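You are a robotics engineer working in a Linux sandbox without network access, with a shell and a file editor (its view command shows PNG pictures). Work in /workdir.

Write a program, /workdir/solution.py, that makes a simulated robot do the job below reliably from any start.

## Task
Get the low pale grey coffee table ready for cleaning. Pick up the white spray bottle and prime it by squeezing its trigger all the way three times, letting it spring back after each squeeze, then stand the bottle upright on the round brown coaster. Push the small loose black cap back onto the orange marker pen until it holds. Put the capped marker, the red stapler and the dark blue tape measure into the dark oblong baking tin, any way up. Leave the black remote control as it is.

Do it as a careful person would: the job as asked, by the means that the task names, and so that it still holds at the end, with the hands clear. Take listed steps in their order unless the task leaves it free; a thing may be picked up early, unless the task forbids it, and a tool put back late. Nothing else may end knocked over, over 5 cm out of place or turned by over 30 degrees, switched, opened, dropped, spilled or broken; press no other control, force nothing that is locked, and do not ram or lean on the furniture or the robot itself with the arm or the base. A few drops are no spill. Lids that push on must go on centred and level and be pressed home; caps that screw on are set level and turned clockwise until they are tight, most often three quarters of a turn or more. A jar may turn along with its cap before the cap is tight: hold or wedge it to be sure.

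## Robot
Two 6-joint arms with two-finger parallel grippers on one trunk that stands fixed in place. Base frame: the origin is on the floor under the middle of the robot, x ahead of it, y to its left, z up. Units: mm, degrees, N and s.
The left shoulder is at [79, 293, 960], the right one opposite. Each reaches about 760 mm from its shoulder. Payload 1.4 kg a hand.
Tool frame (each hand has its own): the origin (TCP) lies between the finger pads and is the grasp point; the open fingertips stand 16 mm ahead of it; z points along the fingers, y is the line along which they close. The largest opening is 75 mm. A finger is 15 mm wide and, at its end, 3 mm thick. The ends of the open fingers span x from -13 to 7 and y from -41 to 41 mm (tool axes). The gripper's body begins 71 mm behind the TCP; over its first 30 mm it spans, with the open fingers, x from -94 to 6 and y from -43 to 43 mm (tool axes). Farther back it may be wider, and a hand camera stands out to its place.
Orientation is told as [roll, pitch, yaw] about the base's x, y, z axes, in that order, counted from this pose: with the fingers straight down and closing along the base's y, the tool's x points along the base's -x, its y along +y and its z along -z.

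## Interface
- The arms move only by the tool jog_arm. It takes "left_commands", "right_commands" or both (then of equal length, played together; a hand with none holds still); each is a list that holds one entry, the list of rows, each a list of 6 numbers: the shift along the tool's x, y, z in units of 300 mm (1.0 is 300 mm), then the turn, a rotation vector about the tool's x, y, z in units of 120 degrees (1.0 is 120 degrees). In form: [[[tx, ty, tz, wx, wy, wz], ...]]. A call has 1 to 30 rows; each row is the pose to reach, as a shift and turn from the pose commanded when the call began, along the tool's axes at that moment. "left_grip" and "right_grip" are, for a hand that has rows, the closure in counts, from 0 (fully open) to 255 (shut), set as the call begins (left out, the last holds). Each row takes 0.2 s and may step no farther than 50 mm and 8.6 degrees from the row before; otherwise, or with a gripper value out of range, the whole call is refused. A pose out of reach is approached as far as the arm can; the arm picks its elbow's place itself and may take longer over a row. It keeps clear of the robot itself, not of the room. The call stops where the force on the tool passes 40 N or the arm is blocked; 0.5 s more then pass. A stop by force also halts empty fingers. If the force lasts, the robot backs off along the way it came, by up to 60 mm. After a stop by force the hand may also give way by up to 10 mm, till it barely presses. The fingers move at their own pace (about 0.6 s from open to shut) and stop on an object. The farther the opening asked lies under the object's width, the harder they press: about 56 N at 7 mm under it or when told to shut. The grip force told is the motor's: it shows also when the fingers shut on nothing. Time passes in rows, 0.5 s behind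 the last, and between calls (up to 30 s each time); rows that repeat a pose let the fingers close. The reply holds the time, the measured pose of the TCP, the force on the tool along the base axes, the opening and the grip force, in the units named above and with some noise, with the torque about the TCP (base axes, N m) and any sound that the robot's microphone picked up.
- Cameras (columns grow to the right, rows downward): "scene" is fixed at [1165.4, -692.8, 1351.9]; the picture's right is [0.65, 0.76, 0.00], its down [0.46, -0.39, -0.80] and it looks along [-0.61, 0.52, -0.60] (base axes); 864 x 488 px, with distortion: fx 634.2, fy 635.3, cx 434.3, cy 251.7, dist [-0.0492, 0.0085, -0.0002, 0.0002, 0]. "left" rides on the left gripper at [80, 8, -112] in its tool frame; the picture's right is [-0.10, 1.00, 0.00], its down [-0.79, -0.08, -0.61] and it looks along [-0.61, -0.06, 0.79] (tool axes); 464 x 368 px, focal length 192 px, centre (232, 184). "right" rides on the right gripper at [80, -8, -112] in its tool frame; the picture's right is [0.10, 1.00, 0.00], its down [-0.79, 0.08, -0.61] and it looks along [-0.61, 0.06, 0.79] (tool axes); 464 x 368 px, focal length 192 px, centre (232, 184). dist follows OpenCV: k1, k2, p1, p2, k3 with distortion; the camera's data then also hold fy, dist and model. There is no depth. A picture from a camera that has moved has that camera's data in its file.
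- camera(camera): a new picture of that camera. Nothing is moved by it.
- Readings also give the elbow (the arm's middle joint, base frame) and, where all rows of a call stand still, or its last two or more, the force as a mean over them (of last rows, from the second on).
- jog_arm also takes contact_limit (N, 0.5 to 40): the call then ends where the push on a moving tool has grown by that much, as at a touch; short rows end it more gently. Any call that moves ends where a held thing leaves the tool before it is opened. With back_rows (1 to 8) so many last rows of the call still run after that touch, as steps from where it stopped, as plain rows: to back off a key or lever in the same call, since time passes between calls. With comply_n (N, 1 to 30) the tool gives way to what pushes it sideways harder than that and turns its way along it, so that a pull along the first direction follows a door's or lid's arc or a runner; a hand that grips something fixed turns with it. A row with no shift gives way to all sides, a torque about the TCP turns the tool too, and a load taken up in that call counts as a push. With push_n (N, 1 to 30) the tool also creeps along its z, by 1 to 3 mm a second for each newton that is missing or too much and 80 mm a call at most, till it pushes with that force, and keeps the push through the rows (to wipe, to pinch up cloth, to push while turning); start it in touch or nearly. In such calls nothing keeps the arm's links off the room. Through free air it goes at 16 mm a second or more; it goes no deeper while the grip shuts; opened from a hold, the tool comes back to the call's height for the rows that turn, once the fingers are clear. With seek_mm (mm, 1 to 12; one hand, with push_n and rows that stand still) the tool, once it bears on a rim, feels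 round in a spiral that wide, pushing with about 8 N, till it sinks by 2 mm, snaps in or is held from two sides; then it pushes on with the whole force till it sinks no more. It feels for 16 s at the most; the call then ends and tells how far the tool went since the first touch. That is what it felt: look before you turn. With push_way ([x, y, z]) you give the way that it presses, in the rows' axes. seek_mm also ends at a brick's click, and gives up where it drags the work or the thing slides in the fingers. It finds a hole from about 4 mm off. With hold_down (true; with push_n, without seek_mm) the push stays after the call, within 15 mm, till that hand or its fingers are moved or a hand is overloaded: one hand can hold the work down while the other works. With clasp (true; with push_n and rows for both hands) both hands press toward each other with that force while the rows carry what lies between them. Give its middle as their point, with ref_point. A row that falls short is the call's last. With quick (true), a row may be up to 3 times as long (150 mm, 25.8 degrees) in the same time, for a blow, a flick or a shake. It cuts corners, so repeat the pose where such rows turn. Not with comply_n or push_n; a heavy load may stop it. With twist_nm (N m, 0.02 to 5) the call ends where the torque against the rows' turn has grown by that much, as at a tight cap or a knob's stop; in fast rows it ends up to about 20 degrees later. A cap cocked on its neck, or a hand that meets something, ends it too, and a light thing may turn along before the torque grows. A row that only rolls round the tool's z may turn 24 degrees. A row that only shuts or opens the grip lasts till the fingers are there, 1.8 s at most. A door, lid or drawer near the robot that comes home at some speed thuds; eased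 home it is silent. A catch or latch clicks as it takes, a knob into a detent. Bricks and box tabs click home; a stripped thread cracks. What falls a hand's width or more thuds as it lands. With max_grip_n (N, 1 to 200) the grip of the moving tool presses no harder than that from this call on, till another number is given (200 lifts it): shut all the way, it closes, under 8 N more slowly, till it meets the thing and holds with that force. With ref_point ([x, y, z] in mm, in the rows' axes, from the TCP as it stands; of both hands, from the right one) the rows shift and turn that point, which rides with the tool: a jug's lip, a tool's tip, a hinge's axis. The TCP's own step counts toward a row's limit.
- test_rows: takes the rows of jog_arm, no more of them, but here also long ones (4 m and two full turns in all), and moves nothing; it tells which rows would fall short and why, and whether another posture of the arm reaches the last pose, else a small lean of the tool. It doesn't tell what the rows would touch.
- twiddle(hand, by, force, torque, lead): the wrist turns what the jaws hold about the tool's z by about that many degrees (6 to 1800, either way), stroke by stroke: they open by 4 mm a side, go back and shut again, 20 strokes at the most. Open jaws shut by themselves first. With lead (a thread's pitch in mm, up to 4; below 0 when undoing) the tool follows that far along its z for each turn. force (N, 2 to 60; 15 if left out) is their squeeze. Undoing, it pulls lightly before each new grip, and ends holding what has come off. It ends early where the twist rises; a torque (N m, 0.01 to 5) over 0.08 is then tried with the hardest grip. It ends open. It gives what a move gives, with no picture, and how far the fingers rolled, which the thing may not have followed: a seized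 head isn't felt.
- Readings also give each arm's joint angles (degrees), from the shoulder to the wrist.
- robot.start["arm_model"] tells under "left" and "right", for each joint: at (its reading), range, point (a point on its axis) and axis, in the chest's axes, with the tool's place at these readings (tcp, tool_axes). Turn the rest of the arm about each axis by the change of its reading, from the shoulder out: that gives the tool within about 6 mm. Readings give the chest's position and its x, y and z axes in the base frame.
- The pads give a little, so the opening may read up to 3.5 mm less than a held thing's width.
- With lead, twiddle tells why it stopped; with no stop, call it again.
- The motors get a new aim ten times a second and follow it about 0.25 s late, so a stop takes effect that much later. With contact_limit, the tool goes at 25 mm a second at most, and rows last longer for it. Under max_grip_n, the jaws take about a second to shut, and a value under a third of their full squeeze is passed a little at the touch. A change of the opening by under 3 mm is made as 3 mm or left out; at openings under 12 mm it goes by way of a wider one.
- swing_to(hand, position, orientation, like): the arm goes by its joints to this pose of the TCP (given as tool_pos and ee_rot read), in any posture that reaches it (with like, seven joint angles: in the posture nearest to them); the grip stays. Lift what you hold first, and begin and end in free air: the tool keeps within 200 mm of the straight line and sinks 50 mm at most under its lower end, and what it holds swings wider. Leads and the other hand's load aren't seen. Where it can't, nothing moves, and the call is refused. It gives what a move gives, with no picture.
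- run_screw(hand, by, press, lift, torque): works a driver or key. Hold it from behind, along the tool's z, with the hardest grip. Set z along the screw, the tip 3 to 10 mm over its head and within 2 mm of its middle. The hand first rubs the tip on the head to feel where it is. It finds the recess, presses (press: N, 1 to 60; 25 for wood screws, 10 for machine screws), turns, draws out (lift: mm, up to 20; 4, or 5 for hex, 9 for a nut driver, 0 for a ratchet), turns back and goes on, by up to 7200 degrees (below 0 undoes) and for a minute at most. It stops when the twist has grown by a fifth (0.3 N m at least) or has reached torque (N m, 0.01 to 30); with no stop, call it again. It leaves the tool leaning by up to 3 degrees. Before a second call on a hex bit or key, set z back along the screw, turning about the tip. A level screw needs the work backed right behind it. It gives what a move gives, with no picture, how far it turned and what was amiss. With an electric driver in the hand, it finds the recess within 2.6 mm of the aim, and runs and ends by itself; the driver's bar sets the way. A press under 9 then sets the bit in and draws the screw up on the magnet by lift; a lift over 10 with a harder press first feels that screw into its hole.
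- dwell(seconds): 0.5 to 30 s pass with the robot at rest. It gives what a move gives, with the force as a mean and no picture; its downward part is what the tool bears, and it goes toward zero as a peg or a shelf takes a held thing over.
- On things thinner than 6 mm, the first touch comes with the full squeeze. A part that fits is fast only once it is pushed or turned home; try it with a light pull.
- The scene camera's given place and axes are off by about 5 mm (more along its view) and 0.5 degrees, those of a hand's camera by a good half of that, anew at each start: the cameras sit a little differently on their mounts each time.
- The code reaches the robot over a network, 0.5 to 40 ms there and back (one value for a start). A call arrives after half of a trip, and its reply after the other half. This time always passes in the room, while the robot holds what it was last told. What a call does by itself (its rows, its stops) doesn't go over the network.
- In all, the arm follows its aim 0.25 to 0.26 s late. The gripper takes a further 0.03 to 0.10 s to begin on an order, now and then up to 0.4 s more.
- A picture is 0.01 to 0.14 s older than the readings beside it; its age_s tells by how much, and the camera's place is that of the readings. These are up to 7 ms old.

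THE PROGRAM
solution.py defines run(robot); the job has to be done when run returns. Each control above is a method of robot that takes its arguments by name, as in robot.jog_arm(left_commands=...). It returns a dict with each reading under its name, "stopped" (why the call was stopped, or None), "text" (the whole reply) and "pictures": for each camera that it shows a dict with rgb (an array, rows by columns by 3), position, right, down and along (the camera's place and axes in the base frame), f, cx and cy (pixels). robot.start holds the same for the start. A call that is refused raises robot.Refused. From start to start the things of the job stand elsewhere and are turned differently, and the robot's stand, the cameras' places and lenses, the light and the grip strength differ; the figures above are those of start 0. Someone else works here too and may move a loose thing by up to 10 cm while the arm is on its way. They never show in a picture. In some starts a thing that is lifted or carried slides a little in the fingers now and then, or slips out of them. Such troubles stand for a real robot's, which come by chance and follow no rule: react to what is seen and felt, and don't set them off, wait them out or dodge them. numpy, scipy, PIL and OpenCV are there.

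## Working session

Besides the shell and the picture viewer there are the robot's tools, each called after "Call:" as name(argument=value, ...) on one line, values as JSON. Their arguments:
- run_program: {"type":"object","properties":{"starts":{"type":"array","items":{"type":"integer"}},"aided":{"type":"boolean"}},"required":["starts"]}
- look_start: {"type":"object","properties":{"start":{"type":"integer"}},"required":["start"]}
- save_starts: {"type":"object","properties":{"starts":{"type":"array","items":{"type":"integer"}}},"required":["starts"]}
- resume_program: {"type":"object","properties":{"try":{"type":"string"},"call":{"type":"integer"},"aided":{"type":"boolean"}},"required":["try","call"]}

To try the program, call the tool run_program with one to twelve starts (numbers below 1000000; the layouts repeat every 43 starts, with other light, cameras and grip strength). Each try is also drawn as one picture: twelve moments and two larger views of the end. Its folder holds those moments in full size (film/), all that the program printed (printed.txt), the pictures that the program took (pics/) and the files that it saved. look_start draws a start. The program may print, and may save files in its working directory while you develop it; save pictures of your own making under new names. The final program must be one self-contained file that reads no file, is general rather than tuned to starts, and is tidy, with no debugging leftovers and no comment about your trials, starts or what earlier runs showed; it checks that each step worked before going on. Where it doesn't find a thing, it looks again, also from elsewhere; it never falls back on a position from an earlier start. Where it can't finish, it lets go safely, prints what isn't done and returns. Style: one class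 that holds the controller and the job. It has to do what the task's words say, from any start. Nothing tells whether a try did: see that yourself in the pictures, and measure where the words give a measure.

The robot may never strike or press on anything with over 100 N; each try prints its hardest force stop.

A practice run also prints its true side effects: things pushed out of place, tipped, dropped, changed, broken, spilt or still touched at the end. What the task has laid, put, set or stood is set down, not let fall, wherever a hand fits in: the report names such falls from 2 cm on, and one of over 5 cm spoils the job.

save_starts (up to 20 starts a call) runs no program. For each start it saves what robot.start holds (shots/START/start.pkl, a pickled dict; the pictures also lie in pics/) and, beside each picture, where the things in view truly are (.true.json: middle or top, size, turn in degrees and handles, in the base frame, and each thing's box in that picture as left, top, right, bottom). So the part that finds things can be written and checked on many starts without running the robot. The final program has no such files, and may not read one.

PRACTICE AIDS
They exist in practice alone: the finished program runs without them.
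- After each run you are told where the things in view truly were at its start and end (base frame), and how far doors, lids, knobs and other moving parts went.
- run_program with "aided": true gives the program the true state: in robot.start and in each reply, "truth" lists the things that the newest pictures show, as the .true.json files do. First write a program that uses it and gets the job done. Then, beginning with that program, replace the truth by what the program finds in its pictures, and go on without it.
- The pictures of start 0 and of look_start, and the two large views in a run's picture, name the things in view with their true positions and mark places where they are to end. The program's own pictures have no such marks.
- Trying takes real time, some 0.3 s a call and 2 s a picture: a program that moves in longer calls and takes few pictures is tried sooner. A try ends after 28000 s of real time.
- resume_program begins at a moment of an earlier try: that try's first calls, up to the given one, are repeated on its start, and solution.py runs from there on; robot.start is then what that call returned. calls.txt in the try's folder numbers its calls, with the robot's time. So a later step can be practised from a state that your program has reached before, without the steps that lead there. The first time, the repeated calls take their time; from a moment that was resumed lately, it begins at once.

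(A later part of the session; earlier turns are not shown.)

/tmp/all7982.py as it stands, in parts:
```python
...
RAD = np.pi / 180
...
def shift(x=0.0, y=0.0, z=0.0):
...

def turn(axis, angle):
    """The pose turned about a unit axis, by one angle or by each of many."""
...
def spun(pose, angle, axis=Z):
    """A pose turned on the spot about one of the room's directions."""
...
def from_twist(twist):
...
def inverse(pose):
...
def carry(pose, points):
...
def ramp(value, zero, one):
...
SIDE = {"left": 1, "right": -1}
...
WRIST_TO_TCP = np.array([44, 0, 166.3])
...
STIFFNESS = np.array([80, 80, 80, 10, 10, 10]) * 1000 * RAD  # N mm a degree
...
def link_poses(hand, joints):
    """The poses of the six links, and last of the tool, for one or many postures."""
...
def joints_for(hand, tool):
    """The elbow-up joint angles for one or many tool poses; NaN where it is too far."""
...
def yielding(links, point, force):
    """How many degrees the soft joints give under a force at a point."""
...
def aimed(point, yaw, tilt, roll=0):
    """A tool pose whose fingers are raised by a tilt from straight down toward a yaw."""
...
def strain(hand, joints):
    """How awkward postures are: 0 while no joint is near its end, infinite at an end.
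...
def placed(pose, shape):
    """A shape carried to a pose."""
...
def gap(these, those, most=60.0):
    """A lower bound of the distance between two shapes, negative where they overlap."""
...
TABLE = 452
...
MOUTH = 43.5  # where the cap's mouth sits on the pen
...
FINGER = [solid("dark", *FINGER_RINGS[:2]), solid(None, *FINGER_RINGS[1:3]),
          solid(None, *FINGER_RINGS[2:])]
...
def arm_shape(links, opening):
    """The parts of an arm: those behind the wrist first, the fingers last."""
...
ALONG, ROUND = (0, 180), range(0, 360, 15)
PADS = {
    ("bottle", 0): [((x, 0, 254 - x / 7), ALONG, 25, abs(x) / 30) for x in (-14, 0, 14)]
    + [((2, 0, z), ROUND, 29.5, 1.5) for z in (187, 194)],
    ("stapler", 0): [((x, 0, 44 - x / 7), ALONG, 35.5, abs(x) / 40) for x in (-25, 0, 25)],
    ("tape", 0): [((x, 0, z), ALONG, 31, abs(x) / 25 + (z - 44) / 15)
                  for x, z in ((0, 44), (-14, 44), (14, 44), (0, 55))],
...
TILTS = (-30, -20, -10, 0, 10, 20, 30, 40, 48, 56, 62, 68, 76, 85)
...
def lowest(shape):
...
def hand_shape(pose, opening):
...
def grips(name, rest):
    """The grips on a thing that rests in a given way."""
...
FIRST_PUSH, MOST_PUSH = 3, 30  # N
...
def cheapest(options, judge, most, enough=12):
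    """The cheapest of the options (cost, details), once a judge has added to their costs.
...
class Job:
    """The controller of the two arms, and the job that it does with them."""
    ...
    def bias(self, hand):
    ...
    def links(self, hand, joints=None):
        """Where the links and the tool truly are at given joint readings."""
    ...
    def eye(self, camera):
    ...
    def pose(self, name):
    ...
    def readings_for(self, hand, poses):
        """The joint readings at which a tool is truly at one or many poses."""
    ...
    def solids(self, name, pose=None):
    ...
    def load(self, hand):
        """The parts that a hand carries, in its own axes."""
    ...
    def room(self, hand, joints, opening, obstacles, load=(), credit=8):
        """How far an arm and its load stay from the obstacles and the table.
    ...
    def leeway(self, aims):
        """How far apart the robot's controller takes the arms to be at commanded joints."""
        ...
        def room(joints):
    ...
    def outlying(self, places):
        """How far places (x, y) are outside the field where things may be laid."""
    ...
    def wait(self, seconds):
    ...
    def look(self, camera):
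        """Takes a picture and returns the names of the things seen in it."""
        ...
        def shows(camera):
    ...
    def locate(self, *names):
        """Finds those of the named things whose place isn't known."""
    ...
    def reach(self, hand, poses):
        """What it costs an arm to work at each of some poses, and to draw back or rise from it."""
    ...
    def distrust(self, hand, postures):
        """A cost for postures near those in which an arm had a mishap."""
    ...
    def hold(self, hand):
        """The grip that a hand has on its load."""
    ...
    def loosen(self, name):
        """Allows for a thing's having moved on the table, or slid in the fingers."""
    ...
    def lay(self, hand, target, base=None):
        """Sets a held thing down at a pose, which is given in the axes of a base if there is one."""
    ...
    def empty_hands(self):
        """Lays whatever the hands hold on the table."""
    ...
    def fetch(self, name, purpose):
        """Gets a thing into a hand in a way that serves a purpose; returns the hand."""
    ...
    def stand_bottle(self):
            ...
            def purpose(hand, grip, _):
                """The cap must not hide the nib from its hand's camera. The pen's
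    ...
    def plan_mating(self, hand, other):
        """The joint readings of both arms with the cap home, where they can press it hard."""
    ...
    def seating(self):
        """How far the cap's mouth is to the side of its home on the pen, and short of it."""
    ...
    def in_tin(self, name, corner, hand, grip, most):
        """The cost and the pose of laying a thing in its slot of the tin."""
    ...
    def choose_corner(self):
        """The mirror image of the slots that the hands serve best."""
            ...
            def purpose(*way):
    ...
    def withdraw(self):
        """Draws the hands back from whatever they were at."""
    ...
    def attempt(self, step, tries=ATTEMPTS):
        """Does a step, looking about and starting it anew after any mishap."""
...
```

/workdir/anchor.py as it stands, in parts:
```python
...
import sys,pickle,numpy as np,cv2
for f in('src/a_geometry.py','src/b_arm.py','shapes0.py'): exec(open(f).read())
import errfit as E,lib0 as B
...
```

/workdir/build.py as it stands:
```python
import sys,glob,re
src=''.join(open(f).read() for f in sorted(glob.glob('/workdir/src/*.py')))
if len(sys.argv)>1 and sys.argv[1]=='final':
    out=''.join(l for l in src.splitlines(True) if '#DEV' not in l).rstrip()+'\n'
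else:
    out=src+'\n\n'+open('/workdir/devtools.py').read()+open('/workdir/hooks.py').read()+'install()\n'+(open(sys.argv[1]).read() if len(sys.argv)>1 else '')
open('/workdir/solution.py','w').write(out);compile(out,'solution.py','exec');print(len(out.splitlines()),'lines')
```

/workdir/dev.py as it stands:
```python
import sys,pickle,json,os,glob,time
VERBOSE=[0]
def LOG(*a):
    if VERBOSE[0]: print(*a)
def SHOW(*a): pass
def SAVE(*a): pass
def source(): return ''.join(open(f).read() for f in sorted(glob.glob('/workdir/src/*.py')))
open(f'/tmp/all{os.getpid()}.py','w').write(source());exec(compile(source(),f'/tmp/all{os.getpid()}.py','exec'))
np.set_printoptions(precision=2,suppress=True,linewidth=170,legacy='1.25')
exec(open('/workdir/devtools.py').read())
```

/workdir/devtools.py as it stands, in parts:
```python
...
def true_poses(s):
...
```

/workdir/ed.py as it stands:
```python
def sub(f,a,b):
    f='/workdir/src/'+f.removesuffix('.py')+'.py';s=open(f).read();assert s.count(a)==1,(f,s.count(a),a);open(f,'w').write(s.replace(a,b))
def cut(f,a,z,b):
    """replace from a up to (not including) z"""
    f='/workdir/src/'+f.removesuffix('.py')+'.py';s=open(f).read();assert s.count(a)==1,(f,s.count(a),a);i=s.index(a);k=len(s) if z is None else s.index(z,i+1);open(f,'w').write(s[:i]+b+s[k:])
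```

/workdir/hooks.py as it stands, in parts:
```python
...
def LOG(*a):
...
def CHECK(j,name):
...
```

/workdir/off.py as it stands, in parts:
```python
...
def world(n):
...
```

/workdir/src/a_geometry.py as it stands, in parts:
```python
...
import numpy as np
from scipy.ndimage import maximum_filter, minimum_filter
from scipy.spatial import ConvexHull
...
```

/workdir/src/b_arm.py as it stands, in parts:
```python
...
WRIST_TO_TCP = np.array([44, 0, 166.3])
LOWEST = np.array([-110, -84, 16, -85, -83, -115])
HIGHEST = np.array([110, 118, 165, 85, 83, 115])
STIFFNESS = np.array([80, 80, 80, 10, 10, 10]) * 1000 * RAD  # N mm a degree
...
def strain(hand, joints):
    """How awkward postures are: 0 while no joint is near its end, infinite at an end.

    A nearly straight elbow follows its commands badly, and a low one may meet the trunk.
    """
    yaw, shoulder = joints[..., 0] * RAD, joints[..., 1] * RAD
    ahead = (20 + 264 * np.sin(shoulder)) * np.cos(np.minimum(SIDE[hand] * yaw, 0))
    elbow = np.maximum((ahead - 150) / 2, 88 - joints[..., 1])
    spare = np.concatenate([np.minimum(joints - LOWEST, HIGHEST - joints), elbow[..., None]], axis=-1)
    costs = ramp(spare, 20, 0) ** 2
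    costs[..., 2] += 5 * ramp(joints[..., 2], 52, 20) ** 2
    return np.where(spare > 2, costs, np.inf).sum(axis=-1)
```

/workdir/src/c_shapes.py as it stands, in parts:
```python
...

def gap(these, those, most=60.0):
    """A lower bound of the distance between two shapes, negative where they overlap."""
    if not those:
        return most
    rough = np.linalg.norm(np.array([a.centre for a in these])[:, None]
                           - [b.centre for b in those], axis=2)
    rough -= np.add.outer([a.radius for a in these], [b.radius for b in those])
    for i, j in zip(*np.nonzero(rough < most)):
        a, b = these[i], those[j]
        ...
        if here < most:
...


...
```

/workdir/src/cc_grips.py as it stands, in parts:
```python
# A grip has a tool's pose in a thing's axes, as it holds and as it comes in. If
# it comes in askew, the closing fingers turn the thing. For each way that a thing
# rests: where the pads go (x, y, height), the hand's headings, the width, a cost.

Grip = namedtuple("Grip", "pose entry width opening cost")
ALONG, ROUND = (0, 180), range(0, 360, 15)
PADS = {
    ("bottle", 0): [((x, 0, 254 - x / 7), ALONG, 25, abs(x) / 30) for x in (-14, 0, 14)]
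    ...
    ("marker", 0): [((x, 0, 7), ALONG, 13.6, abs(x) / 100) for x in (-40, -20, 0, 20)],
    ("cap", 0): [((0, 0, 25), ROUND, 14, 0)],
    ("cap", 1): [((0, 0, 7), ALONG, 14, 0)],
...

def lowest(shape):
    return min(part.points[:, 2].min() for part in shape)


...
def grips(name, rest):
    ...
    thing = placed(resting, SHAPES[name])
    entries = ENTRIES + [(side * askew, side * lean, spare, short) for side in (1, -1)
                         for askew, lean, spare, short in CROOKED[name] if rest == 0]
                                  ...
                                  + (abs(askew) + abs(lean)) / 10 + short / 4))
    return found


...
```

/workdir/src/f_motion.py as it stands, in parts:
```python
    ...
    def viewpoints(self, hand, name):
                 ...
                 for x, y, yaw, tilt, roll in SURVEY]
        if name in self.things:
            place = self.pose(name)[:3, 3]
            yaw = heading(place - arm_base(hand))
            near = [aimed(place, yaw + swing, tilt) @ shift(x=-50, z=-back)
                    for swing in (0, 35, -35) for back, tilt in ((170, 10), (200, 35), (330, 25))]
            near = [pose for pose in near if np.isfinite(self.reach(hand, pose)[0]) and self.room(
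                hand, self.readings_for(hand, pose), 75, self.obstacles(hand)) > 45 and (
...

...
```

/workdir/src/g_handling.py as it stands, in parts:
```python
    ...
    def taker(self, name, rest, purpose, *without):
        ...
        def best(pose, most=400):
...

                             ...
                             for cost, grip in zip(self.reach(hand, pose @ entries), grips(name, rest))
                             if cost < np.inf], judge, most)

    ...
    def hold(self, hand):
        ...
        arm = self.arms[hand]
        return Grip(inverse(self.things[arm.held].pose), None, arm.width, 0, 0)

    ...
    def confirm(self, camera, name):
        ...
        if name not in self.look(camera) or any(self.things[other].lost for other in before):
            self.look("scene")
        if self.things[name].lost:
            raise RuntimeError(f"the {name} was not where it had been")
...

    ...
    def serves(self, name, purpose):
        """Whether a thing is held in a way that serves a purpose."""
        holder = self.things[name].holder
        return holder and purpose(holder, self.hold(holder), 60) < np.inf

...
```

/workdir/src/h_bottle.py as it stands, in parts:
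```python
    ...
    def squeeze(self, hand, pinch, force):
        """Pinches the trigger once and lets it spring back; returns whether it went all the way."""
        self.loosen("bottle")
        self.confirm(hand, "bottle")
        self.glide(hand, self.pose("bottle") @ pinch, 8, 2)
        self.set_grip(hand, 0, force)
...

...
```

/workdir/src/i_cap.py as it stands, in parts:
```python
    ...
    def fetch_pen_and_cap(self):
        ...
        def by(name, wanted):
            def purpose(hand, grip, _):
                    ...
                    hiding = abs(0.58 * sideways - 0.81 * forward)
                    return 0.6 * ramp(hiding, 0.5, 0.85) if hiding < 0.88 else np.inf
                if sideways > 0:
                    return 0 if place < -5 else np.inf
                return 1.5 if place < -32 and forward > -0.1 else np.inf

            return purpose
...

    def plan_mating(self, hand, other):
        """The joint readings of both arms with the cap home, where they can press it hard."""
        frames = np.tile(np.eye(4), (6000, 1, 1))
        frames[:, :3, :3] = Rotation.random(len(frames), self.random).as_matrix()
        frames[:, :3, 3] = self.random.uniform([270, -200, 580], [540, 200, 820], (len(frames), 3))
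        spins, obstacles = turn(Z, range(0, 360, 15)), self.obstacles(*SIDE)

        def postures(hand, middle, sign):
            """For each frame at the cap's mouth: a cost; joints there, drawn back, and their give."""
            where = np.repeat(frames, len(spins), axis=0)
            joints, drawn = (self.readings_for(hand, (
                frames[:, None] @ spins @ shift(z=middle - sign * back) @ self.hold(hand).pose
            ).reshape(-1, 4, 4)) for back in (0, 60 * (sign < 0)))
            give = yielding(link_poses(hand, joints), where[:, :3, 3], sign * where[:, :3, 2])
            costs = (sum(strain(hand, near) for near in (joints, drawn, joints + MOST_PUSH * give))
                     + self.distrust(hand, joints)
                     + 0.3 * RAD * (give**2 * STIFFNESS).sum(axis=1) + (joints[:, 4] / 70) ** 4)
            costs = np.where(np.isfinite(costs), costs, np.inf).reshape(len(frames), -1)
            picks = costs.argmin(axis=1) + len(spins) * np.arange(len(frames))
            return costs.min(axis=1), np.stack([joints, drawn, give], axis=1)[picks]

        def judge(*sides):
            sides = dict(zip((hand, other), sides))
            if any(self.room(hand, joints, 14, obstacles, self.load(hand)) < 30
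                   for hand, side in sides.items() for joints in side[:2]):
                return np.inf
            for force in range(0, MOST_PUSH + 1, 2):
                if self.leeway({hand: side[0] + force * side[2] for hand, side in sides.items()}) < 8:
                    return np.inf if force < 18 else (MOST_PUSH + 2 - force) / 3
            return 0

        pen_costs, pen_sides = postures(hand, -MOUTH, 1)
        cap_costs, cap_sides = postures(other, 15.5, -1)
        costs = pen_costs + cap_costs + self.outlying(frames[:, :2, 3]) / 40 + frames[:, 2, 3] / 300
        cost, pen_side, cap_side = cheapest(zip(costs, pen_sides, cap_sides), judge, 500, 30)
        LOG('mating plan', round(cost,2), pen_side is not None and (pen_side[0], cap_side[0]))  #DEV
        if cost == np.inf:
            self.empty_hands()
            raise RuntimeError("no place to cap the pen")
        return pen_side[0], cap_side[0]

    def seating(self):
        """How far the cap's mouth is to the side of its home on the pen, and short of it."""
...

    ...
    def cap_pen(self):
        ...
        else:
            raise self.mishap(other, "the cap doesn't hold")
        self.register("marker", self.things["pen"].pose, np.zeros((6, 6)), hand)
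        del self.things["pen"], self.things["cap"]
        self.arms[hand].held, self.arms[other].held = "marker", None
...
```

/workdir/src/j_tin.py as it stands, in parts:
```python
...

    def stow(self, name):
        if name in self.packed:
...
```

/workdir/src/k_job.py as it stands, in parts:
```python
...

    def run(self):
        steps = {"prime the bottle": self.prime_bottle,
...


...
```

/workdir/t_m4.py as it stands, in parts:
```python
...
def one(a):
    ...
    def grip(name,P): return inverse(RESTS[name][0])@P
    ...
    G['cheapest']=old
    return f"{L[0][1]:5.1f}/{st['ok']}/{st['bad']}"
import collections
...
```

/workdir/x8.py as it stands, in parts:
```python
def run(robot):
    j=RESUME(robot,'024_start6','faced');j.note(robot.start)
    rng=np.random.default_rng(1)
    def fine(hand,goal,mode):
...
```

```bash
cd /workdir && cat > /tmp/e3.py <<'EOF'
import sys; sys.path.insert(0,'/workdir')
from ed import *
cut('i_cap','    def plan_mating(','    def seating(','''    def plan_mating(self, hand, other):
        """The joint readings of both arms with the cap home, where they can press it hard."""
        frames = np.tile(np.eye(4), (6000, 1, 1))
        frames[:, :3, :3] = Rotation.random(len(frames), self.random).as_matrix()
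        frames[:, :3, 3] = self.random.uniform([270, -200, 580], [540, 200, 820], (len(frames), 3))
        spins, obstacles = turn(Z, range(0, 360, 15)), self.obstacles(*SIDE)
        pen_tools = spins @ shift(z=-MOUTH) @ self.hold(hand).pose
        cap_tools = spins @ shift(z=15.5) @ self.hold(other).pose

        def postures(hand, tools, sign):
            """For each frame at the cap's mouth and each spin: a cost; the joints
            there, the joints drawn back, and how they give."""
            where = np.repeat(frames, len(spins), axis=0)
            joints, drawn = (self.readings_for(hand, (frames[:, None] @ shift(z=back) @ tools).reshape(-1, 4, 4))
                             for back in (0, 60 * (sign < 0)))
            give = yielding(link_poses(hand, joints), where[:, :3, 3], sign * where[:, :3, 2])
            costs = (sum(strain(hand, near) for near in (joints, drawn, joints + MOST_PUSH * give))
                     + self.distrust(hand, joints)
                     + 0.3 * RAD * (give**2 * STIFFNESS).sum(axis=1) + (joints[:, 4] / 70) ** 4)
            return (np.where(np.isfinite(costs), costs, np.inf).reshape(len(frames), -1),
                    np.stack([joints, drawn, give], axis=1).reshape(len(frames), -1, 3, 6))

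        def judge(*sides):
            sides = dict(zip((hand, other), sides))
            if any(self.room(hand, joints, 14, obstacles, self.load(hand)) < 30
                   for hand, side in sides.items() for joints in side[:2]):
                return np.inf
            for force in range(0, MOST_PUSH + 1, 2):
                if self.leeway({hand: side[0] + force * side[2] for hand, side in sides.items()}) < 8:
                    return np.inf if force < 18 else (MOST_PUSH + 2 - force) / 3
            return 0

        def meeting(pen_tool, cap_tool):
            """A cost for how near the hands come as their wrists are commanded to press."""
            pressing = []
            for tool, sign in ((pen_tool, 1), (cap_tool, -1)):
                wrist = carry(tool, -WRIST_TO_TCP - 40 * Z)
                give = np.cross(-wrist, sign * 22 * Z) / STIFFNESS[-1]
                pressing.append(hand_shape(shift(*wrist) @ from_twist([*give, 0, 0, 0]) @ shift(*-wrist) @ tool, 14))
            return 3 * ramp(gap(*pressing), 20, -10)

        pen_costs, pen_sides = postures(hand, pen_tools, 1)
        cap_costs, cap_sides = postures(other, cap_tools, -1)
        meetings = circulant([meeting(tool, cap_tools[0]) for tool in pen_tools])
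        sums = (pen_costs[:, :, None] + cap_costs[:, None] + meetings).reshape(len(frames), -1)
        costs = sums.min(axis=1) + self.outlying(frames[:, :2, 3]) / 40 + frames[:, 2, 3] / 300
        pen_spins, cap_spins = np.divmod(sums.argmin(axis=1), len(spins))
        each = np.arange(len(frames))
        cost, pen_side, cap_side = cheapest(
            zip(costs, pen_sides[each, pen_spins], cap_sides[each, cap_spins]), judge, 800, 30)
        LOG('mating plan', round(cost,2), pen_side is not None and (pen_side[0], cap_side[0]))  #DEV
        LOG('meetings', meetings[:,0].round(1))  #DEV
        if cost == np.inf:
            self.empty_hands()
            raise RuntimeError("no place to cap the pen")
        return pen_side[0], cap_side[0]

''')
sub('a_geometry','from scipy.ndimage','from scipy.linalg import circulant\nfrom scipy.ndimage')
EOF
python /tmp/e3.py; python build.py; sed -i 's/return f"{L\[0\]\[1\]:5.1f}/if ctilt==0 and ptilt==10: print(L[1][1])\n    return f"{L[0][1]:5.1f}/' t_m4.py; OMP_NUM_THREADS=1 timeout 550 python t_m4.py
```

```text
2110 lines
-10 -10 ['  4.5/1/61', '  4.2/1/31', '  4.5/1/73', '  4.2/1/31', '  4.3/1/20', '  5.1/1/60']
-10 10 ['  6.1/1/175', '  7.6/1/235', '  6.6/1/102', '  5.0/1/39', '  4.4/1/23', '  5.2/1/125']
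-10 30 ['  inf/0/771', '  inf/0/747', '  inf/0/800', '  inf/0/800', '  5.7/1/83', '  5.1/1/229']
-22 -10 ['  4.4/1/46', '  3.9/1/9', '  3.9/1/5', '  3.6/1/0', '  3.8/1/0', '  4.5/1/9']
-22 10 ['  5.2/2/62', '  6.3/1/46', '  5.3/1/1', '  4.2/1/3', '  4.2/1/18', '  4.6/1/19']
-22 30 ['  6.6/1/149', '  7.0/1/137', '  7.3/2/219', '  6.0/1/9', '  5.4/1/57', '  4.8/1/136']
-35 -10 ['  4.0/3/6', '  3.9/3/6', '  3.8/1/5', '  3.8/1/1', '  3.9/1/1', '  4.5/3/6']
-35 10 ['  4.5/1/17', '  5.7/1/10', '  4.9/1/1', '  4.0/1/3', '  4.1/1/11', '  4.7/1/30']
-35 30 ['  6.0/1/30', '  6.6/1/88', '  6.2/1/16', '  6.0/1/21', '  5.2/1/48', '  4.2/1/8']
-46 -10 ['  4.0/5/1', '  3.8/5/2', '  3.8/3/3', '  3.8/1/1', '  3.9/1/1', '  4.4/2/4']
-46 10 ['  4.2/4/3', '  5.5/5/5', '  4.5/2/0', '  4.0/2/3', '  4.0/2/4', '  4.7/2/25']
-46 30 ['  6.0/10/35', '  5.9/2/16', '  6.0/4/12', '  5.7/2/17', '  5.0/4/40', '  4.2/1/8']
[0.1 0.4 0.7 1.1 1.4 1.7 2.3 2.9 3.  3.  3.  3.  3.  3.  3.  3.  3.  2.9 2.3 1.7 1.4 1.1 0.7 0.4]
[0.  0.1 0.4 0.7 1.1 1.4 1.8 2.3 2.7 3.  2.6 2.3 2.6 2.3 2.6 3.  2.7 2.3 1.8 1.4 1.1 0.7 0.4 0.1]
[0.  0.2 0.5 0.9 1.2 1.6 2.2 2.7 2.8 3.  2.6 2.6 2.7 2.6 2.6 3.  2.8 2.7 2.2 1.6 1.2 0.9 0.5 0.2]
[0.  0.  0.3 0.6 0.9 1.3 1.8 2.2 2.7 2.9 2.6 2.2 2.5 2.2 2.6 2.9 2.7 2.2 1.8 1.3 0.9 0.6 0.3 0. ]
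```

```bash
cd /workdir && cat > /tmp/e3.py <<'EOF'
import sys; sys.path.insert(0,'/workdir')
from ed import *
cut('i_cap','        pen_tools = spins @','        def judge(*sides):','''
        def postures(hand, middle, sign):
            """For each frame at the cap's mouth: a cost; joints there, drawn back, and their give."""
            where, tools = np.repeat(frames, len(spins), axis=0), spins @ self.hold(hand).pose
            joints, drawn = (self.readings_for(hand, (frames[:, None] @ shift(z=z) @ tools).reshape(-1, 4, 4))
                             for z in (middle, middle + 60 * (sign < 0)))
            give = yielding(link_poses(hand, joints), where[:, :3, 3], sign * where[:, :3, 2])
            costs = (sum(strain(hand, near) for near in (joints, drawn, joints + MOST_PUSH * give))
                     + self.distrust(hand, joints)
                     + 0.3 * RAD * (give**2 * STIFFNESS).sum(axis=1) + (joints[:, 4] / 70) ** 4)
            costs = np.where(np.isfinite(costs), costs, np.inf).reshape(len(frames), -1)
            picks = costs.argmin(axis=1) + len(spins) * np.arange(len(frames))
            return costs.min(axis=1), np.stack([joints, drawn, give], axis=1)[picks]

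''')
cut('i_cap','        def meeting(',"        LOG('mating plan'",'''        pen_costs, pen_sides = postures(hand, -MOUTH, 1)
        cap_costs, cap_sides = postures(other, 15.5, -1)
        costs = pen_costs + cap_costs + self.outlying(frames[:, :2, 3]) / 40 + frames[:, 2, 3] / 300
        cost, pen_side, cap_side = cheapest(zip(costs, pen_sides, cap_sides), judge, 1000, 30)
''')
sub('i_cap',"        LOG('meetings', meetings[:,0].round(1))  #DEV\n",'')
sub('i_cap','(6000, 1, 1)','(9000, 1, 1)')
sub('a_geometry','from scipy.linalg import circulant\n','')
sub('i_cap','''                if sideways > 0:
                    return 0 if place < -5 else np.inf
''','''                if sideways > 0:
                    out = 45 * forward - place
                    return 1.5 * ramp(out, 35, 8) if out > 8 and place < -5 else np.inf
''')
EOF
python /tmp/e3.py; python build.py; cat > t_dbg.py <<'EOF'
from off import *
import collections,sys
for n in (3,13):
  for seed in (0,1):
    j=world(n);r=np.random.default_rng(seed*100+n)
    j.error[j.slot['trunk']]=r.normal(0,[.3,.8,1.5,8,8,5])
    for h in SIDE: j.error[j.slot[h,'offset']]=r.normal(0,1.8,6)
    for name in ('cap','stapler')[:1+(n==3)]:
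        P=j.pose(name);G=grips(name,0)
        for hand in SIDE:
            c=j.reach(hand,P@np.array([g.entry for g in G]));ok=np.flatnonzero(np.isfinite(c));print(n,seed,name,hand,len(ok),j.error[:6].round(1),j.bias(hand).round(1))
            for i in ok[np.argsort(c[ok])][:2]:
                g=G[i];q=j.readings_for(hand,P@g.entry);arm=arm_shape(j.links(hand,q),g.opening)[1:]
                print('   ',round(c[i],1),round(g.cost,1),'tilt',round(np.degrees(np.arccos(-(P@g.entry)[2,2]))),q.round(),{k:round(gap(arm,j.solids(k))) for k in j.things if k!=name and gap(arm,j.solids(k))<10},round(lowest(arm[:-6])-TABLE))
EOF
timeout 300 python t_dbg.py
```

```text
2093 lines
3 0 cap left 0 [ 0.6 -2.   0.6 -4.5 -3.6 -1.1] [-3.6 -0.4 -1.6  6.   0.4 -0.6]
3 0 cap right 0 [ 0.6 -2.   0.6 -4.5 -3.6 -1.1] [-0.5 -1.2 -1.9 -0.7  0.9 -0.4]
3 0 stapler left 0 [ 0.6 -2.   0.6 -4.5 -3.6 -1.1] [-3.6 -0.4 -1.6  6.   0.4 -0.6]
3 0 stapler right 0 [ 0.6 -2.   0.6 -4.5 -3.6 -1.1] [-0.5 -1.2 -1.9 -0.7  0.9 -0.4]
3 1 cap left 0 [ 0.3 -1.   1.  -9.6  8.6 -7.8] [-1.3 -1.1 -3.8  1.5 -2.8 -2.4]
3 1 cap right 0 [ 0.3 -1.   1.  -9.6  8.6 -7.8] [-1.   1.3 -1.5  3.6 -0.  -0.5]
3 1 stapler left 0 [ 0.3 -1.   1.  -9.6  8.6 -7.8] [-1.3 -1.1 -3.8  1.5 -2.8 -2.4]
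3 1 stapler right 0 [ 0.3 -1.   1.  -9.6  8.6 -7.8] [-1.   1.3 -1.5  3.6 -0.  -0.5]
13 0 cap left 0 [ 0.5 -2.5  1.4  0.6 10.5  1.9] [ 3.3  0.1 -0.9  1.   0.8 -0.6]
13 0 cap right 0 [ 0.5 -2.5  1.4  0.6 10.5  1.9] [-0.4  1.3  1.3 -0.9 -0.7 -3.3]
13 1 cap left 0 [  0.5   0.4  -0.1 -17.9   7.9  12.3] [ 4.5  0.9 -1.1  1.7 -3.6 -0.9]
13 1 cap right 0 [  0.5   0.4  -0.1 -17.9   7.9  12.3] [ 1.2  0.8  0.7 -2.7 -3.5  0.5]
```

```bash
cd /workdir && cat > t_dbg.py <<'EOF'
from off import *
j=world(13);print({k:[(x['range'],x['at']) for x in v['joints']] if 'joints' in v else v.keys() for k,v in j.robot.start['arm_model'].items() if k=='left'})
for short,h in((0,25),(9,25),(12,27),(13,29)):
    print(short,h,[(t,*joints_for('left',aimed((602,50,TABLE+h),-25,t)@shift(z=-short))[1:3].round(1)) for t in (25,30,35,40,44,48,52,56)])
import re
for f in sorted(glob.glob('runs/02[24]*/primebottle.state')):
    s=pickle.load(open(f,'rb'));e=s['error'];print(f[5:15],e[s['slot']['trunk']].round(1),e[s['slot']['left','offset']].round(1),e[s['slot']['right','offset']].round(1))
EOF
timeout 300 python t_dbg.py 2>&1 | sed 's/np.float64//g' | cut -c1-900; python ovs.py 024_start4 1 -k 0.5 >/dev/null; ls shots/13 shots/13/pics
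```

```text
{'left': dict_keys(['at', 'range', 'point', 'axis', 'slides', 'tcp', 'tool_axes'])}
0 25 [(25, nan, nan), (30, nan, nan), (35, nan, nan), (40, nan, nan), (44, nan, nan), (48, nan, nan), (52, 118.7, 28.5), (56, 118.5, 32.8)]
9 25 [(25, nan, nan), (30, nan, nan), (35, nan, nan), (40, nan, nan), (44, 116.8, 24.6), (48, 113.7, 34.8), (52, 113.2, 39.8), (56, 113.9, 42.4)]
12 27 [(25, nan, nan), (30, nan, nan), (35, nan, nan), (40, nan, nan), (44, 113.1, 31.7), (48, 111.3, 39.3), (52, 111.1, 43.6), (56, 112.0, 46.0)]
13 29 [(25, nan, nan), (30, nan, nan), (35, nan, nan), (40, 118.6, 16.2), (44, 111.6, 34.4), (48, 110.1, 41.3), (52, 110.0, 45.4), (56, 111.0, 47.7)]
022_start0 [-0.2 -1.1 -1.1  8.4 -1.2 -4.2] [ 2.6  1.2  0.4  3.  -0.2  3.1] [ 0.4 -0.1  1.3 -0.6 -1.4  4.4]
022_start2 [-0.4 -0.9  0.3  0.1 11.6 -2.4] [ 0.5  0.9  0.3 -0.   0.1 -1.6] [ 0.6 -0.2  1.  -1.2  1.9 -0.2]
022_start5 [ 0.2 -1.2  1.2  6.5 -3.9 -4.8] [-0.8  0.3  0.6 -1.1  0.8 -0.3] [-2.  -0.3  1.1  2.8 -1.4 -3.4]
022_start6 [ 0.1 -1.5 -2.5  1.6 -5.2 -8.4] [3.4 0.2 1.5 1.9 1.  4.7] [ 2.6 -0.4  1.2 -4.   0.   2. ]
024_start1 [ -0.1  -1.   -0.9  -9.5  -1.5 -10. ] [ 2.5 -0.5  0.6  0.9  2.5 -3. ] [-0.2 -0.7  0.5 -1.7 -1.3 -2. ]
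024_start4 [ -0.3  -0.9   0.1 -13.4   7.1  -4.5] [ 0.  -0.4  0.1 -2.4  0.1  0.5] [-1.4 -0.  -0.6 -1.7 -2.6 -3.4]
024_start5 [-0.  -1.3  1.4  4.6 -3.4 -4.5] [-1.   0.4  0.4 -0.9  0.7 -0.6] [-2.3  0.   1.1  2.6 -1.6 -3.5]
024_start6 [ 0.1 -1.6 -2.4  0.8 -4.7 -8.1] [3.4 0.7 0.8 2.3 1.  4.7] [ 2.6 -0.3  1.  -3.8  0.1  2.1]
shots/13:
pics
start.pkl

shots/13/pics:
000_left.json
000_left.png
000_left.true.json
000_right.json
000_right.png
000_right.true.json
000_scene.json
000_scene.png
000_scene.true.json
```

```bash
cd /workdir && cat > /tmp/e3.py <<'EOF'
import sys; sys.path.insert(0,'/workdir')
from ed import *
cut('cc_grips','# A grip has a tool','ALONG, ROUND','''# A grip has a tool's pose in a thing's axes, as it holds and as it comes in. If
# it comes in askew, the closing fingers turn the thing. One that isn't firm only
# serves to bring a thing nearer. For each way that a thing rests, PADS tells
# where the pads go (x, y, height), the hand's headings, the width and a cost.

Grip = namedtuple("Grip", "pose entry width opening cost firm")
''')
cut('cc_grips','TILTS = ','\n\ndef lowest','''TILTS = (-30, -20, -10, 0, 10, 20, 30, 39, 46, 52, 57, 62, 68, 76, 85)
# The ways to come in: how far askew, how far leaning to a side, the spare
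# opening, and how far the fingers stay short. The crooked ones are for long reaches.
ENTRIES = [(0, 0, 28, 0), (0, 0, 18, 0), (0, 0, 11, 0), (0, 0, 24, 9)]
CROOKED = {"bottle": [(18, 0, 36, 0)],
           "stapler": [(15, 0, 33, 0), (30, 0, 40, 0), (0, 26, 30, 6), (0, 38, 30, 6)],
           "tape": [(15, 0, 33, 0), (30, 0, 44, 6)],
           "pen": [(20, 0, 38, 0), (40, 0, 50, 0)], "marker": [(20, 0, 38, 0)],
           "cap": [(0, 0, 24, 12.5)]}
''')
cut('cc_grips','    entries = ENTRIES + [','    return found','''    entries = ENTRIES + sorted({(side * askew, side * lean, spare, short) for side in (1, -1)
                                for askew, lean, spare, short in CROOKED[name] if rest == 0})
    for (x, y, height), yaws, width, cost in PADS[name, rest]:
        for yaw, tilt, (askew, lean, spare, short) in itertools.product(yaws, TILTS, entries):
            if short and height < 20:
                continue
            pose = aimed((x, y, TABLE + height + abs(lean) / 13), yaw, tilt)
            pose = spun(pose, lean, turn(Z, yaw)[:3, 0]) @ shift(z=-short)
            pose[2, 3] += max(0, TABLE + 1.5 - lowest(placed(pose, FINGER)))
            entry, opening = spun(pose, askew), min(width + spare, 75)
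            hands = [hand_shape(entry @ shift(z=-back), opening) for back in (0, 25)]
            hands.append(hand_shape(pose, width + 8))
            if (lowest(hands[0][:4]) > TABLE + 6 and lowest(hands[0]) > TABLE + 1
                    and all(gap(hand, thing, 2) > 1.5 for hand in hands)):
                awkward = ((tilt / 60) ** 2 + max(0, 28 - spare) / 14
                           + (abs(askew) + abs(lean)) / 10 + short / 4)
                found.append(Grip(inverse(resting) @ pose, inverse(resting) @ entry, width, opening,
                                  cost + awkward, not lean and abs(askew) < 25 and short < 10))
''')
sub('g_handling','''                             if cost < np.inf], judge, most)''','''                             if cost < np.inf and (grip.firm or purpose is any_grip)], judge, most)''')
sub('g_handling','None, arm.width, 0, 0)','None, arm.width, 0, 0, True)')
sub('i_cap','''                    return 0.6 * ramp(hiding, 0.5, 0.85) if hiding < 0.88 else np.inf''','''                    deep = np.linalg.norm(grip.pose[:2, 3]) < 5.5
                    return 0.6 * ramp(hiding, 0.5, 0.85) if deep and hiding < 0.88 else np.inf''')
sub('g_handling','''        if cost == np.inf:
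            raise RuntimeError(f"no free place for the {name}")''','''        if cost == np.inf:
            raise RuntimeError(f"no free place for the {name}")''')
EOF
python /tmp/e3.py; python build.py; sed -i 's/\[.3,.8,1.5,8,8,5\])/[.3,.4,1.5,7,7,3])+[0,-1.2,0,0,0,-5]/; s/r.normal(0,1.8,6)/r.normal(0,[1.8,.7,1,2.3,1.6,2.8])/' t_job.py; for s in 0 1 2; do OMP_NUM_THREADS=1 timeout 250 python t_job.py $s 3 13 | cut -c1-400; done
```

```text
2097 lines
 3  24s botL capL penL capR marR staL staR tapR   
13  15s botR staL tapR Not done: cap the pen; put the marker in the tin ['no way to get hold of the cap@cap_pen>fetch_pen_and_cap>ready>clear_beside', 'the pen has no cap on@<lambda>>stow'] 
 3  18s botL staL staL staR tapR Not done: cap the pen; put the marker in the tin ['no way to get hold of the cap@cap_pen>fetch_pen_and_cap>ready>clear_beside', 'the pen has no cap on@<lambda>>stow'] 
13  16s botR staL tapR Not done: cap the pen; put the marker in the tin ['no way to get hold of the cap@cap_pen>fetch_pen_and_cap>ready>clear_beside', 'the pen has no cap on@<lambda>>stow'] 
 3  33s botR capL capL penL capR marR staL staR tapR   
13  20s botR capL penL capR marR staL tapR   
```

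```bash
cd /workdir && cat > t_dbg.py <<'EOF'
from off import *
import collections,sys
for n,seed in ((13,0),(3,1),(13,1)):
    j=world(n);r=np.random.default_rng(seed*100+n)
    j.error[j.slot['trunk']]=r.normal(0,[.3,.4,1.5,7,7,3])+[0,-1.2,0,0,0,-5]
    for h in SIDE: j.error[j.slot[h,'offset']]=r.normal(0,[1.8,.7,1,2.3,1.6,2.8])
    for name in ('cap',):
        P=j.pose(name);G=grips(name,0)
        for hand in ('left',):
            Q=j.readings_for(hand,P@np.array([g.entry for g in G]))
            c=j.reach(hand,P@np.array([g.entry for g in G]));ok=np.flatnonzero(np.isfinite(Q[:,1]));print(n,seed,name,hand,len(ok),j.error[:6].round(1),j.bias(hand).round(1))
            for i in ok[np.argsort(Q[ok,1])][:4]:
                g=G[i];q=Q[i];arm=arm_shape(j.links(hand,q),g.opening)[1:]
                print('   ',round(c[i],1),round(g.cost,1),'tilt',round(np.degrees(np.arccos(-(P@g.entry)[2,2]))),q.round(),{k:round(gap(arm,j.solids(k))) for k in j.things if k!=name and gap(arm,j.solids(k))<10},round(lowest(arm[:-6])-TABLE))
print(j.robot.start['arm_model']['left']['range'],j.robot.start['arm_model']['left']['at'])
EOF
timeout 300 python t_dbg.py
```

```text
13 0 cap left 12 [ 0.5 -2.4  1.4  0.5  9.2 -3.8] [ 3.3  0.  -0.5  1.3  0.7 -1. ]
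    inf 4.2 tilt 52 [-30. 119.  32. -22.   4.   3.] {'tin': -2} 27
    inf 4.3 tilt 57 [-30. 119.  36. -31.   4.   2.] {'pen': 5, 'tin': 4} 11
    inf 4.2 tilt 52 [-34. 119.  30. -19. -11.  -9.] {'tin': -3} 27
    inf 4.3 tilt 57 [-34. 119.  35. -29. -12.  -8.] {'pen': -1, 'tin': -4} 11
3 1 cap left 20 [ 0.3 -1.7  1.  -8.4  7.5 -9.7] [-1.3 -0.4 -2.1  2.  -2.5 -3.7]
    1.1 4.2 tilt 52 [-24. 115.  40. -24.   7.   6.] {'tin': -3} 27
    inf 3.7 tilt 30 [ -24.  115.   37.    0.    6. -172.] {'tin': 9} 43
    1.3 4.2 tilt 52 [-28. 115.  38. -23.  -7.  -5.] {'tin': -3} 27
    1.0 4.3 tilt 57 [-24. 116.  43. -34.   8.   6.] {'pen': 5, 'tin': -4} 11
13 1 cap left 2 [  0.5  -1.   -0.1 -15.7   6.9   2.4] [ 4.5  0.3 -0.6  2.1 -3.2 -1.4]
    inf 4.3 tilt 57 [-28. 123.  26. -26.   9.   4.] {'pen': 5, 'tin': 4} 11
    inf 4.3 tilt 57 [-32. 124.  23. -24.  -7.  -6.] {'pen': -1, 'tin': -4} 11
[[-148.0, 173.0], [-88.0, 118.0], [0.0, 0.0], [2.0, 175.0], [-88.0, 88.0], [2.0, 178.0], [-118.0, 118.0]] [17.78, 50.57, 0.0, 83.59, 45.33, 90.4, 17.71]
```

```bash
cd /workdir && cat > t_dbg.py <<'EOF'
from off import *
for f in sorted(glob.glob('runs/02[24]*/primebottle.state')):
    j=Job.__new__(Job);j.__dict__.update(pickle.load(open(f,'rb')));T=true_poses(int(f.split('start')[1].split('/')[0]))
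    d=np.mean([(j.pose(k)-T[k])[:2,3] for k in('coaster','pen')],axis=0)
    print(f[5:15],d.round(1),[[j.readings_for(h,aimed((602+d[0],y+d[1],TABLE+z),-25*SIDE[h],52)@shift(z=-s))[1:3].round().tolist() for z,s in((25,12.5),(29,14))] for h,y in(('left',50),('right',-50))])
EOF
timeout 300 python t_dbg.py
```

```text
022_start0 [-1.3  5.5] [[[107.0, 54.0], [105.0, 57.0]], [[112.0, 43.0], [110.0, 46.0]]]
022_start2 [-2.3 13.3] [[[110.0, 45.0], [108.0, 48.0]], [[112.0, 44.0], [110.0, 47.0]]]
022_start5 [ 1.7 -4.4] [[[112.0, 42.0], [110.0, 45.0]], [[109.0, 50.0], [108.0, 53.0]]]
022_start6 [ 3.7 -3.6] [[[108.0, 51.0], [107.0, 54.0]], [[116.0, 33.0], [114.0, 37.0]]]
024_start1 [-4.5 -1.9] [[[110.0, 47.0], [108.0, 50.0]], [[113.0, 40.0], [111.0, 43.0]]]
024_start4 [2.  5.3] [[[117.0, 32.0], [114.0, 37.0]], [[116.0, 34.0], [114.0, 38.0]]]
024_start5 [ 1.9 -4.1] [[[113.0, 40.0], [111.0, 44.0]], [[110.0, 50.0], [108.0, 52.0]]]
024_start6 [ 3.9 -2.4] [[[108.0, 51.0], [107.0, 54.0]], [[117.0, 32.0], [114.0, 37.0]]]
```

```bash
cd /workdir && cat > /tmp/e3.py <<'EOF'
import sys; sys.path.insert(0,'/workdir')
from ed import *
cut('c_shapes','def gap(','\n\nTABLE = ','''def parting(a, b):
    """A lower bound of the distance between two parts, by Gilbert's descent."""
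    way, best = a.points.mean(axis=0) - b.points.mean(axis=0), -np.inf
    for _ in range(14):
        nearest = a.points[(a.points @ way).argmin()] - b.points[(b.points @ way).argmax()]
        best = max(best, nearest @ way / np.sqrt(way @ way + 1e-9))
        step = nearest - way
        way = way + step * min(max(-way @ step / (step @ step + 1e-9), 0), 1)
    return best


def gap(these, those, most=60.0):
    """A lower bound of the distance between two shapes, negative where they overlap."""
    if not those:
        return most
    rough = np.linalg.norm(np.array([a.centre for a in these])[:, None]
                           - [b.centre for b in those], axis=2)
    rough -= np.add.outer([a.radius for a in these], [b.radius for b in those])
    for i, j in zip(*np.nonzero(rough < most)):
        a, b, bound = these[i], those[j], rough[i, j]
        for one, other in ((a, b), (b, a)):
            if bound < most:
                heights = (one.points @ other.planes[:, :3].T).min(axis=0) + other.planes[:, 3]
                bound = max(bound, heights.max())
        if -25 < bound < min(most, 14):
            bound = max(bound, parting(a, b))
        most = min(most, bound)
    return most
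''')
sub('cc_grips','("cap", 0): [((0, 0, 25), ROUND, 14, 0)],','("cap", 0): [((0, 0, 25), ROUND, 14, 0), ((0, 0, 29), ROUND, 14, 1.5)],')
sub('b_arm','[110, 118, 165','[110, 119, 165')
EOF
python /tmp/e3.py; python build.py; timeout 300 python - <<'EOF'
from off import *
j=world(13);P=aimed((602,50,TABLE+25),-25,52)@shift(z=-12.5);H=hand_shape(P,38)
print([round(gap([h],j.solids('tin'))) for h in H])
t=time.time();[len(grips(n,0)) for n in('cap','bottle','pen','marker','stapler','tape')];print(time.time()-t,[len(grips(n,0)) for n in('cap','bottle','pen','marker','stapler','tape')])
EOF
for s in 0 1 2; do OMP_NUM_THREADS=1 timeout 250 python t_job.py $s 3 13 | cut -c1-400; done
```

```text
2111 lines
[36, 39, 60, 60, 60, 60, 48, 34, 22, 16]
10.631067514419556 [2568, 604, 700, 400, 530, 770]
 3  28s botL capL penL capR marR staL staR tapR   
13  37s botL capL penL capR penL capR marR staL staR tapR  ['no place to cap the pen@cap_pen>face_off>plan_mating'] 
 3  30s botL capL penL capR marR staL staR tapR   
13  16s botL staL tapR Not done: cap the pen; put the marker in the tin ['no way to get hold of the cap@cap_pen>fetch_pen_and_cap>ready>clear_beside', 'the pen has no cap on@<lambda>>stow'] 
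 3  20s botL penL penR capL staL staR tapR   
13  20s botL penL penR capL marR staL tapR   
```

```bash
cd /workdir && cat > /tmp/e3.py <<'EOF'
import sys; sys.path.insert(0,'/workdir')
from ed import *
sub('i_cap','''            self.empty_hands()
            raise RuntimeError("no place to cap the pen")''','''            LOG('NOPATH', self.hold(hand).pose[2].round(2), self.hold(other).pose[2].round(2), np.isfinite(costs).sum())  #DEV
            self.empty_hands()
            raise RuntimeError("no place to cap the pen")''')
sub('i_cap','''        else:
            raise self.mishap(other, "the cap doesn't hold")
''','''        else:
            mishap = self.mishap(other, "the cap doesn't hold")
            if self.troubles.count(str(mishap)) % 2:
                self.empty_hands()
            raise mishap
''')
cut('j_tin','    def stow(',None,'''    def is_over_tin(self, name):
        x, y = (inverse(self.pose("tin")) @ self.pose(name))[:2, 3]
        return abs(x) < 112 and abs(y) < 54

    def stow(self, name):
        if name in self.packed:
            return
        if name == "marker" and "pen" in self.things:
            raise RuntimeError("the pen has no cap on")
        self.locate("tin")
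        try:
            self.locate(name)
        except RuntimeError:
            # What fell over the tin and shows nowhere else lies in it.
            if name not in self.things or not self.is_over_tin(name):
                raise
        if self.things[name].holder or not self.is_over_tin(name):
            self.corner = self.corner or self.choose_corner()
            hand = self.fetch(name, lambda *way: self.in_tin(name, self.corner, *way)[0])
            cost, pose = self.in_tin(name, self.corner, hand, self.hold(hand), 60)
            if cost == np.inf:
                raise RuntimeError("the tin is out of reach")
            self.lay(hand, inverse(self.pose("tin")) @ pose, "tin")
            self.look(hand)
        if not self.is_over_tin(name):
            raise RuntimeError(f"the {name} isn't in the tin")
        self.packed[name] = inverse(self.pose("tin")) @ self.pose(name)
        del self.things[name]

''')
cut('k_job','    def run(self):','\n\ndef run(robot)','''    def check_bottle(self):
        """Makes sure that the bottle still stands on the coaster."""
        self.loosen("bottle")
        self.look("scene")
        self.stand_bottle()

    def run(self):
        steps = {"prime the bottle": self.prime_bottle,
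                 "stand the bottle on the coaster": self.stand_bottle,
                 "cap the pen": self.cap_pen,
                 "put the marker in the tin": lambda: self.stow("marker"),
                 "put the stapler in the tin": lambda: self.stow("stapler"),
                 "put the tape measure in the tin": lambda: self.stow("tape")}
        undone = list(steps)
        if self.attempt(self.survey):
            for title, step in steps.items():
                CHECK(self, title.split()[0] + title.split()[2])  #DEV
                if self.attempt(step):
                    undone.remove(title)
                else:
                    self.attempt(self.empty_hands)
            title = "stand the bottle on the coaster"
            self.attempt(self.clear_hands)
            if title not in undone and not self.attempt(self.check_bottle, 3):
                undone.append(title)
                self.attempt(self.empty_hands)
        self.attempt(self.clear_hands)
        if self.troubles:
            print("Mishaps:", "; ".join(dict.fromkeys(self.troubles)))
        print("Not done: " + "; ".join(undone) if undone else "The job is done.")
''')
sub('k_job','''        self.loosen("bottle")
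        self.look("scene")
        self.stand_bottle()''','''        self.look("scene")
        self.stand_bottle()''')
sub('f_motion','''        if name in self.things:
            self.wait(1.5)
        self.withdraw()
''','''        if name in self.things:
            self.wait(1.5)
        self.withdraw()
        if shows("scene"):
            return
''')
EOF
python /tmp/e3.py; python build.py; OMP_NUM_THREADS=1 timeout 570 python t_job.py 0 | cut -c1-330
```

```text
2140 lines
 0  24s botL penR capL staR tapL   
 1  19s botL penR capL marL staR tapL   
 2  12s botL penR capL marL staR staL tapL   
 3  13s botL capL penL capR marR staL staR tapR   
 4  10s botL botL penR capL marL staR tapL   
 5  16s botL penR penL capR penL capR staR tapL  ['no place to cap the pen@cap_pen>face_off>plan_mating'] [('NOPATH', array([  0.62,   0.  ,  -0.79, -46.  ]), array([-0.72, -0.  , -0.69,  9.5 ]), 2254)]
 6  14s botL penR capL marL staR staL tapL   
 7   9s botL penR capL staR tapL Not done: put the marker in the tin ['a pose is out of reach@<lambda>>stow>lay>line'] 
 8   8s botL penL capR staR tapL   
 9   8s botL penL capR staR staL tapL   
10  12s botL penR capL marL staR tapL   
11  10s botR penR penL capR marL staR tapL   
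12  15s botL penR capL staR tapL   
13  20s botL capL penL capR penL capR marR staL staR tapR  ['no place to cap the pen@cap_pen>face_off>plan_mating'] [('NOPATH', array([  0.78,   0.  ,  -0.63, -46.  ]), array([-0.79, -0.  , -0.62, 13.49]), 2218)]
14   7s botR penR capL staR tapL   
15   9s botL penR capL marL staR tapL   
16   7s botL penR capL staR tapL   
17   8s botR penR capL staR tapL   
18  12s botL penR capL marL staR staL tapL   
19   9s botL penR capL staR tapL   
20   9s botR penR penL capR marR staR tapR   
21   8s botL penL capR staR tapL   
22  10s botL penR capL marL staR tapL   
23  14s botL penR capL marL staR tapL   
24  15s botR penR penR penL capR marL staR tapL   
25   7s botR penR capL staR tapL   
26  15s botR penR penL capR penL capR marR staR tapR  ['no place to cap the pen@cap_pen>face_off>plan_mating'] [('NOPATH', array([  0.62,   0.  ,  -0.79, -46.  ]), array([-0.34,  0.  , -0.94,  9.49]), 1497)]
27  11s botL penR capL marL staR tapL   
28  11s botR penR penL capR marR staR tapR   
29  17s botL penR capL marL staL tapL   
```

```bash
cd /workdir && cat > /tmp/e3.py <<'EOF'
import sys; sys.path.insert(0,'/workdir')
from ed import *
sub('i_cap','if out > 8 and place < -5 else','if out > 8 and place < -5 and forward > -0.55 else')
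sub('b_arm','[-110, -84, 16,','[-110, -84, 23,')
sub('b_arm','''    costs = ramp(spare, 20, 0) ** 2
    costs[..., 2] += 5 * ramp(joints[..., 2], 52, 20) ** 2''','''    costs = ramp(spare, 20, 0) ** 2
    costs[..., 2] += 3 * ramp(joints[..., 2], 52, 23) ** 2''')
sub('g_handling','return holder and purpose(holder, self.hold(holder), 60) < np.inf','return holder and purpose(holder, self.hold(holder), 60) < 8')
sub('g_handling','is held in a way that serves a purpose."""\n        holder','is held in a way that serves a purpose well enough."""\n        holder')
EOF
python /tmp/e3.py; python build.py; OMP_NUM_THREADS=1 timeout 570 python t_job.py 0 5 7 13 26 | cut -c1-330
```

```text
2140 lines
 5  23s botL penR penL capR marL staR tapL   
 7  18s botL penR capL marL staR tapL   
13  15s botL capL penL capR marR staL staR tapR   
26  10s botR penR penL capR marR staR tapR   
```

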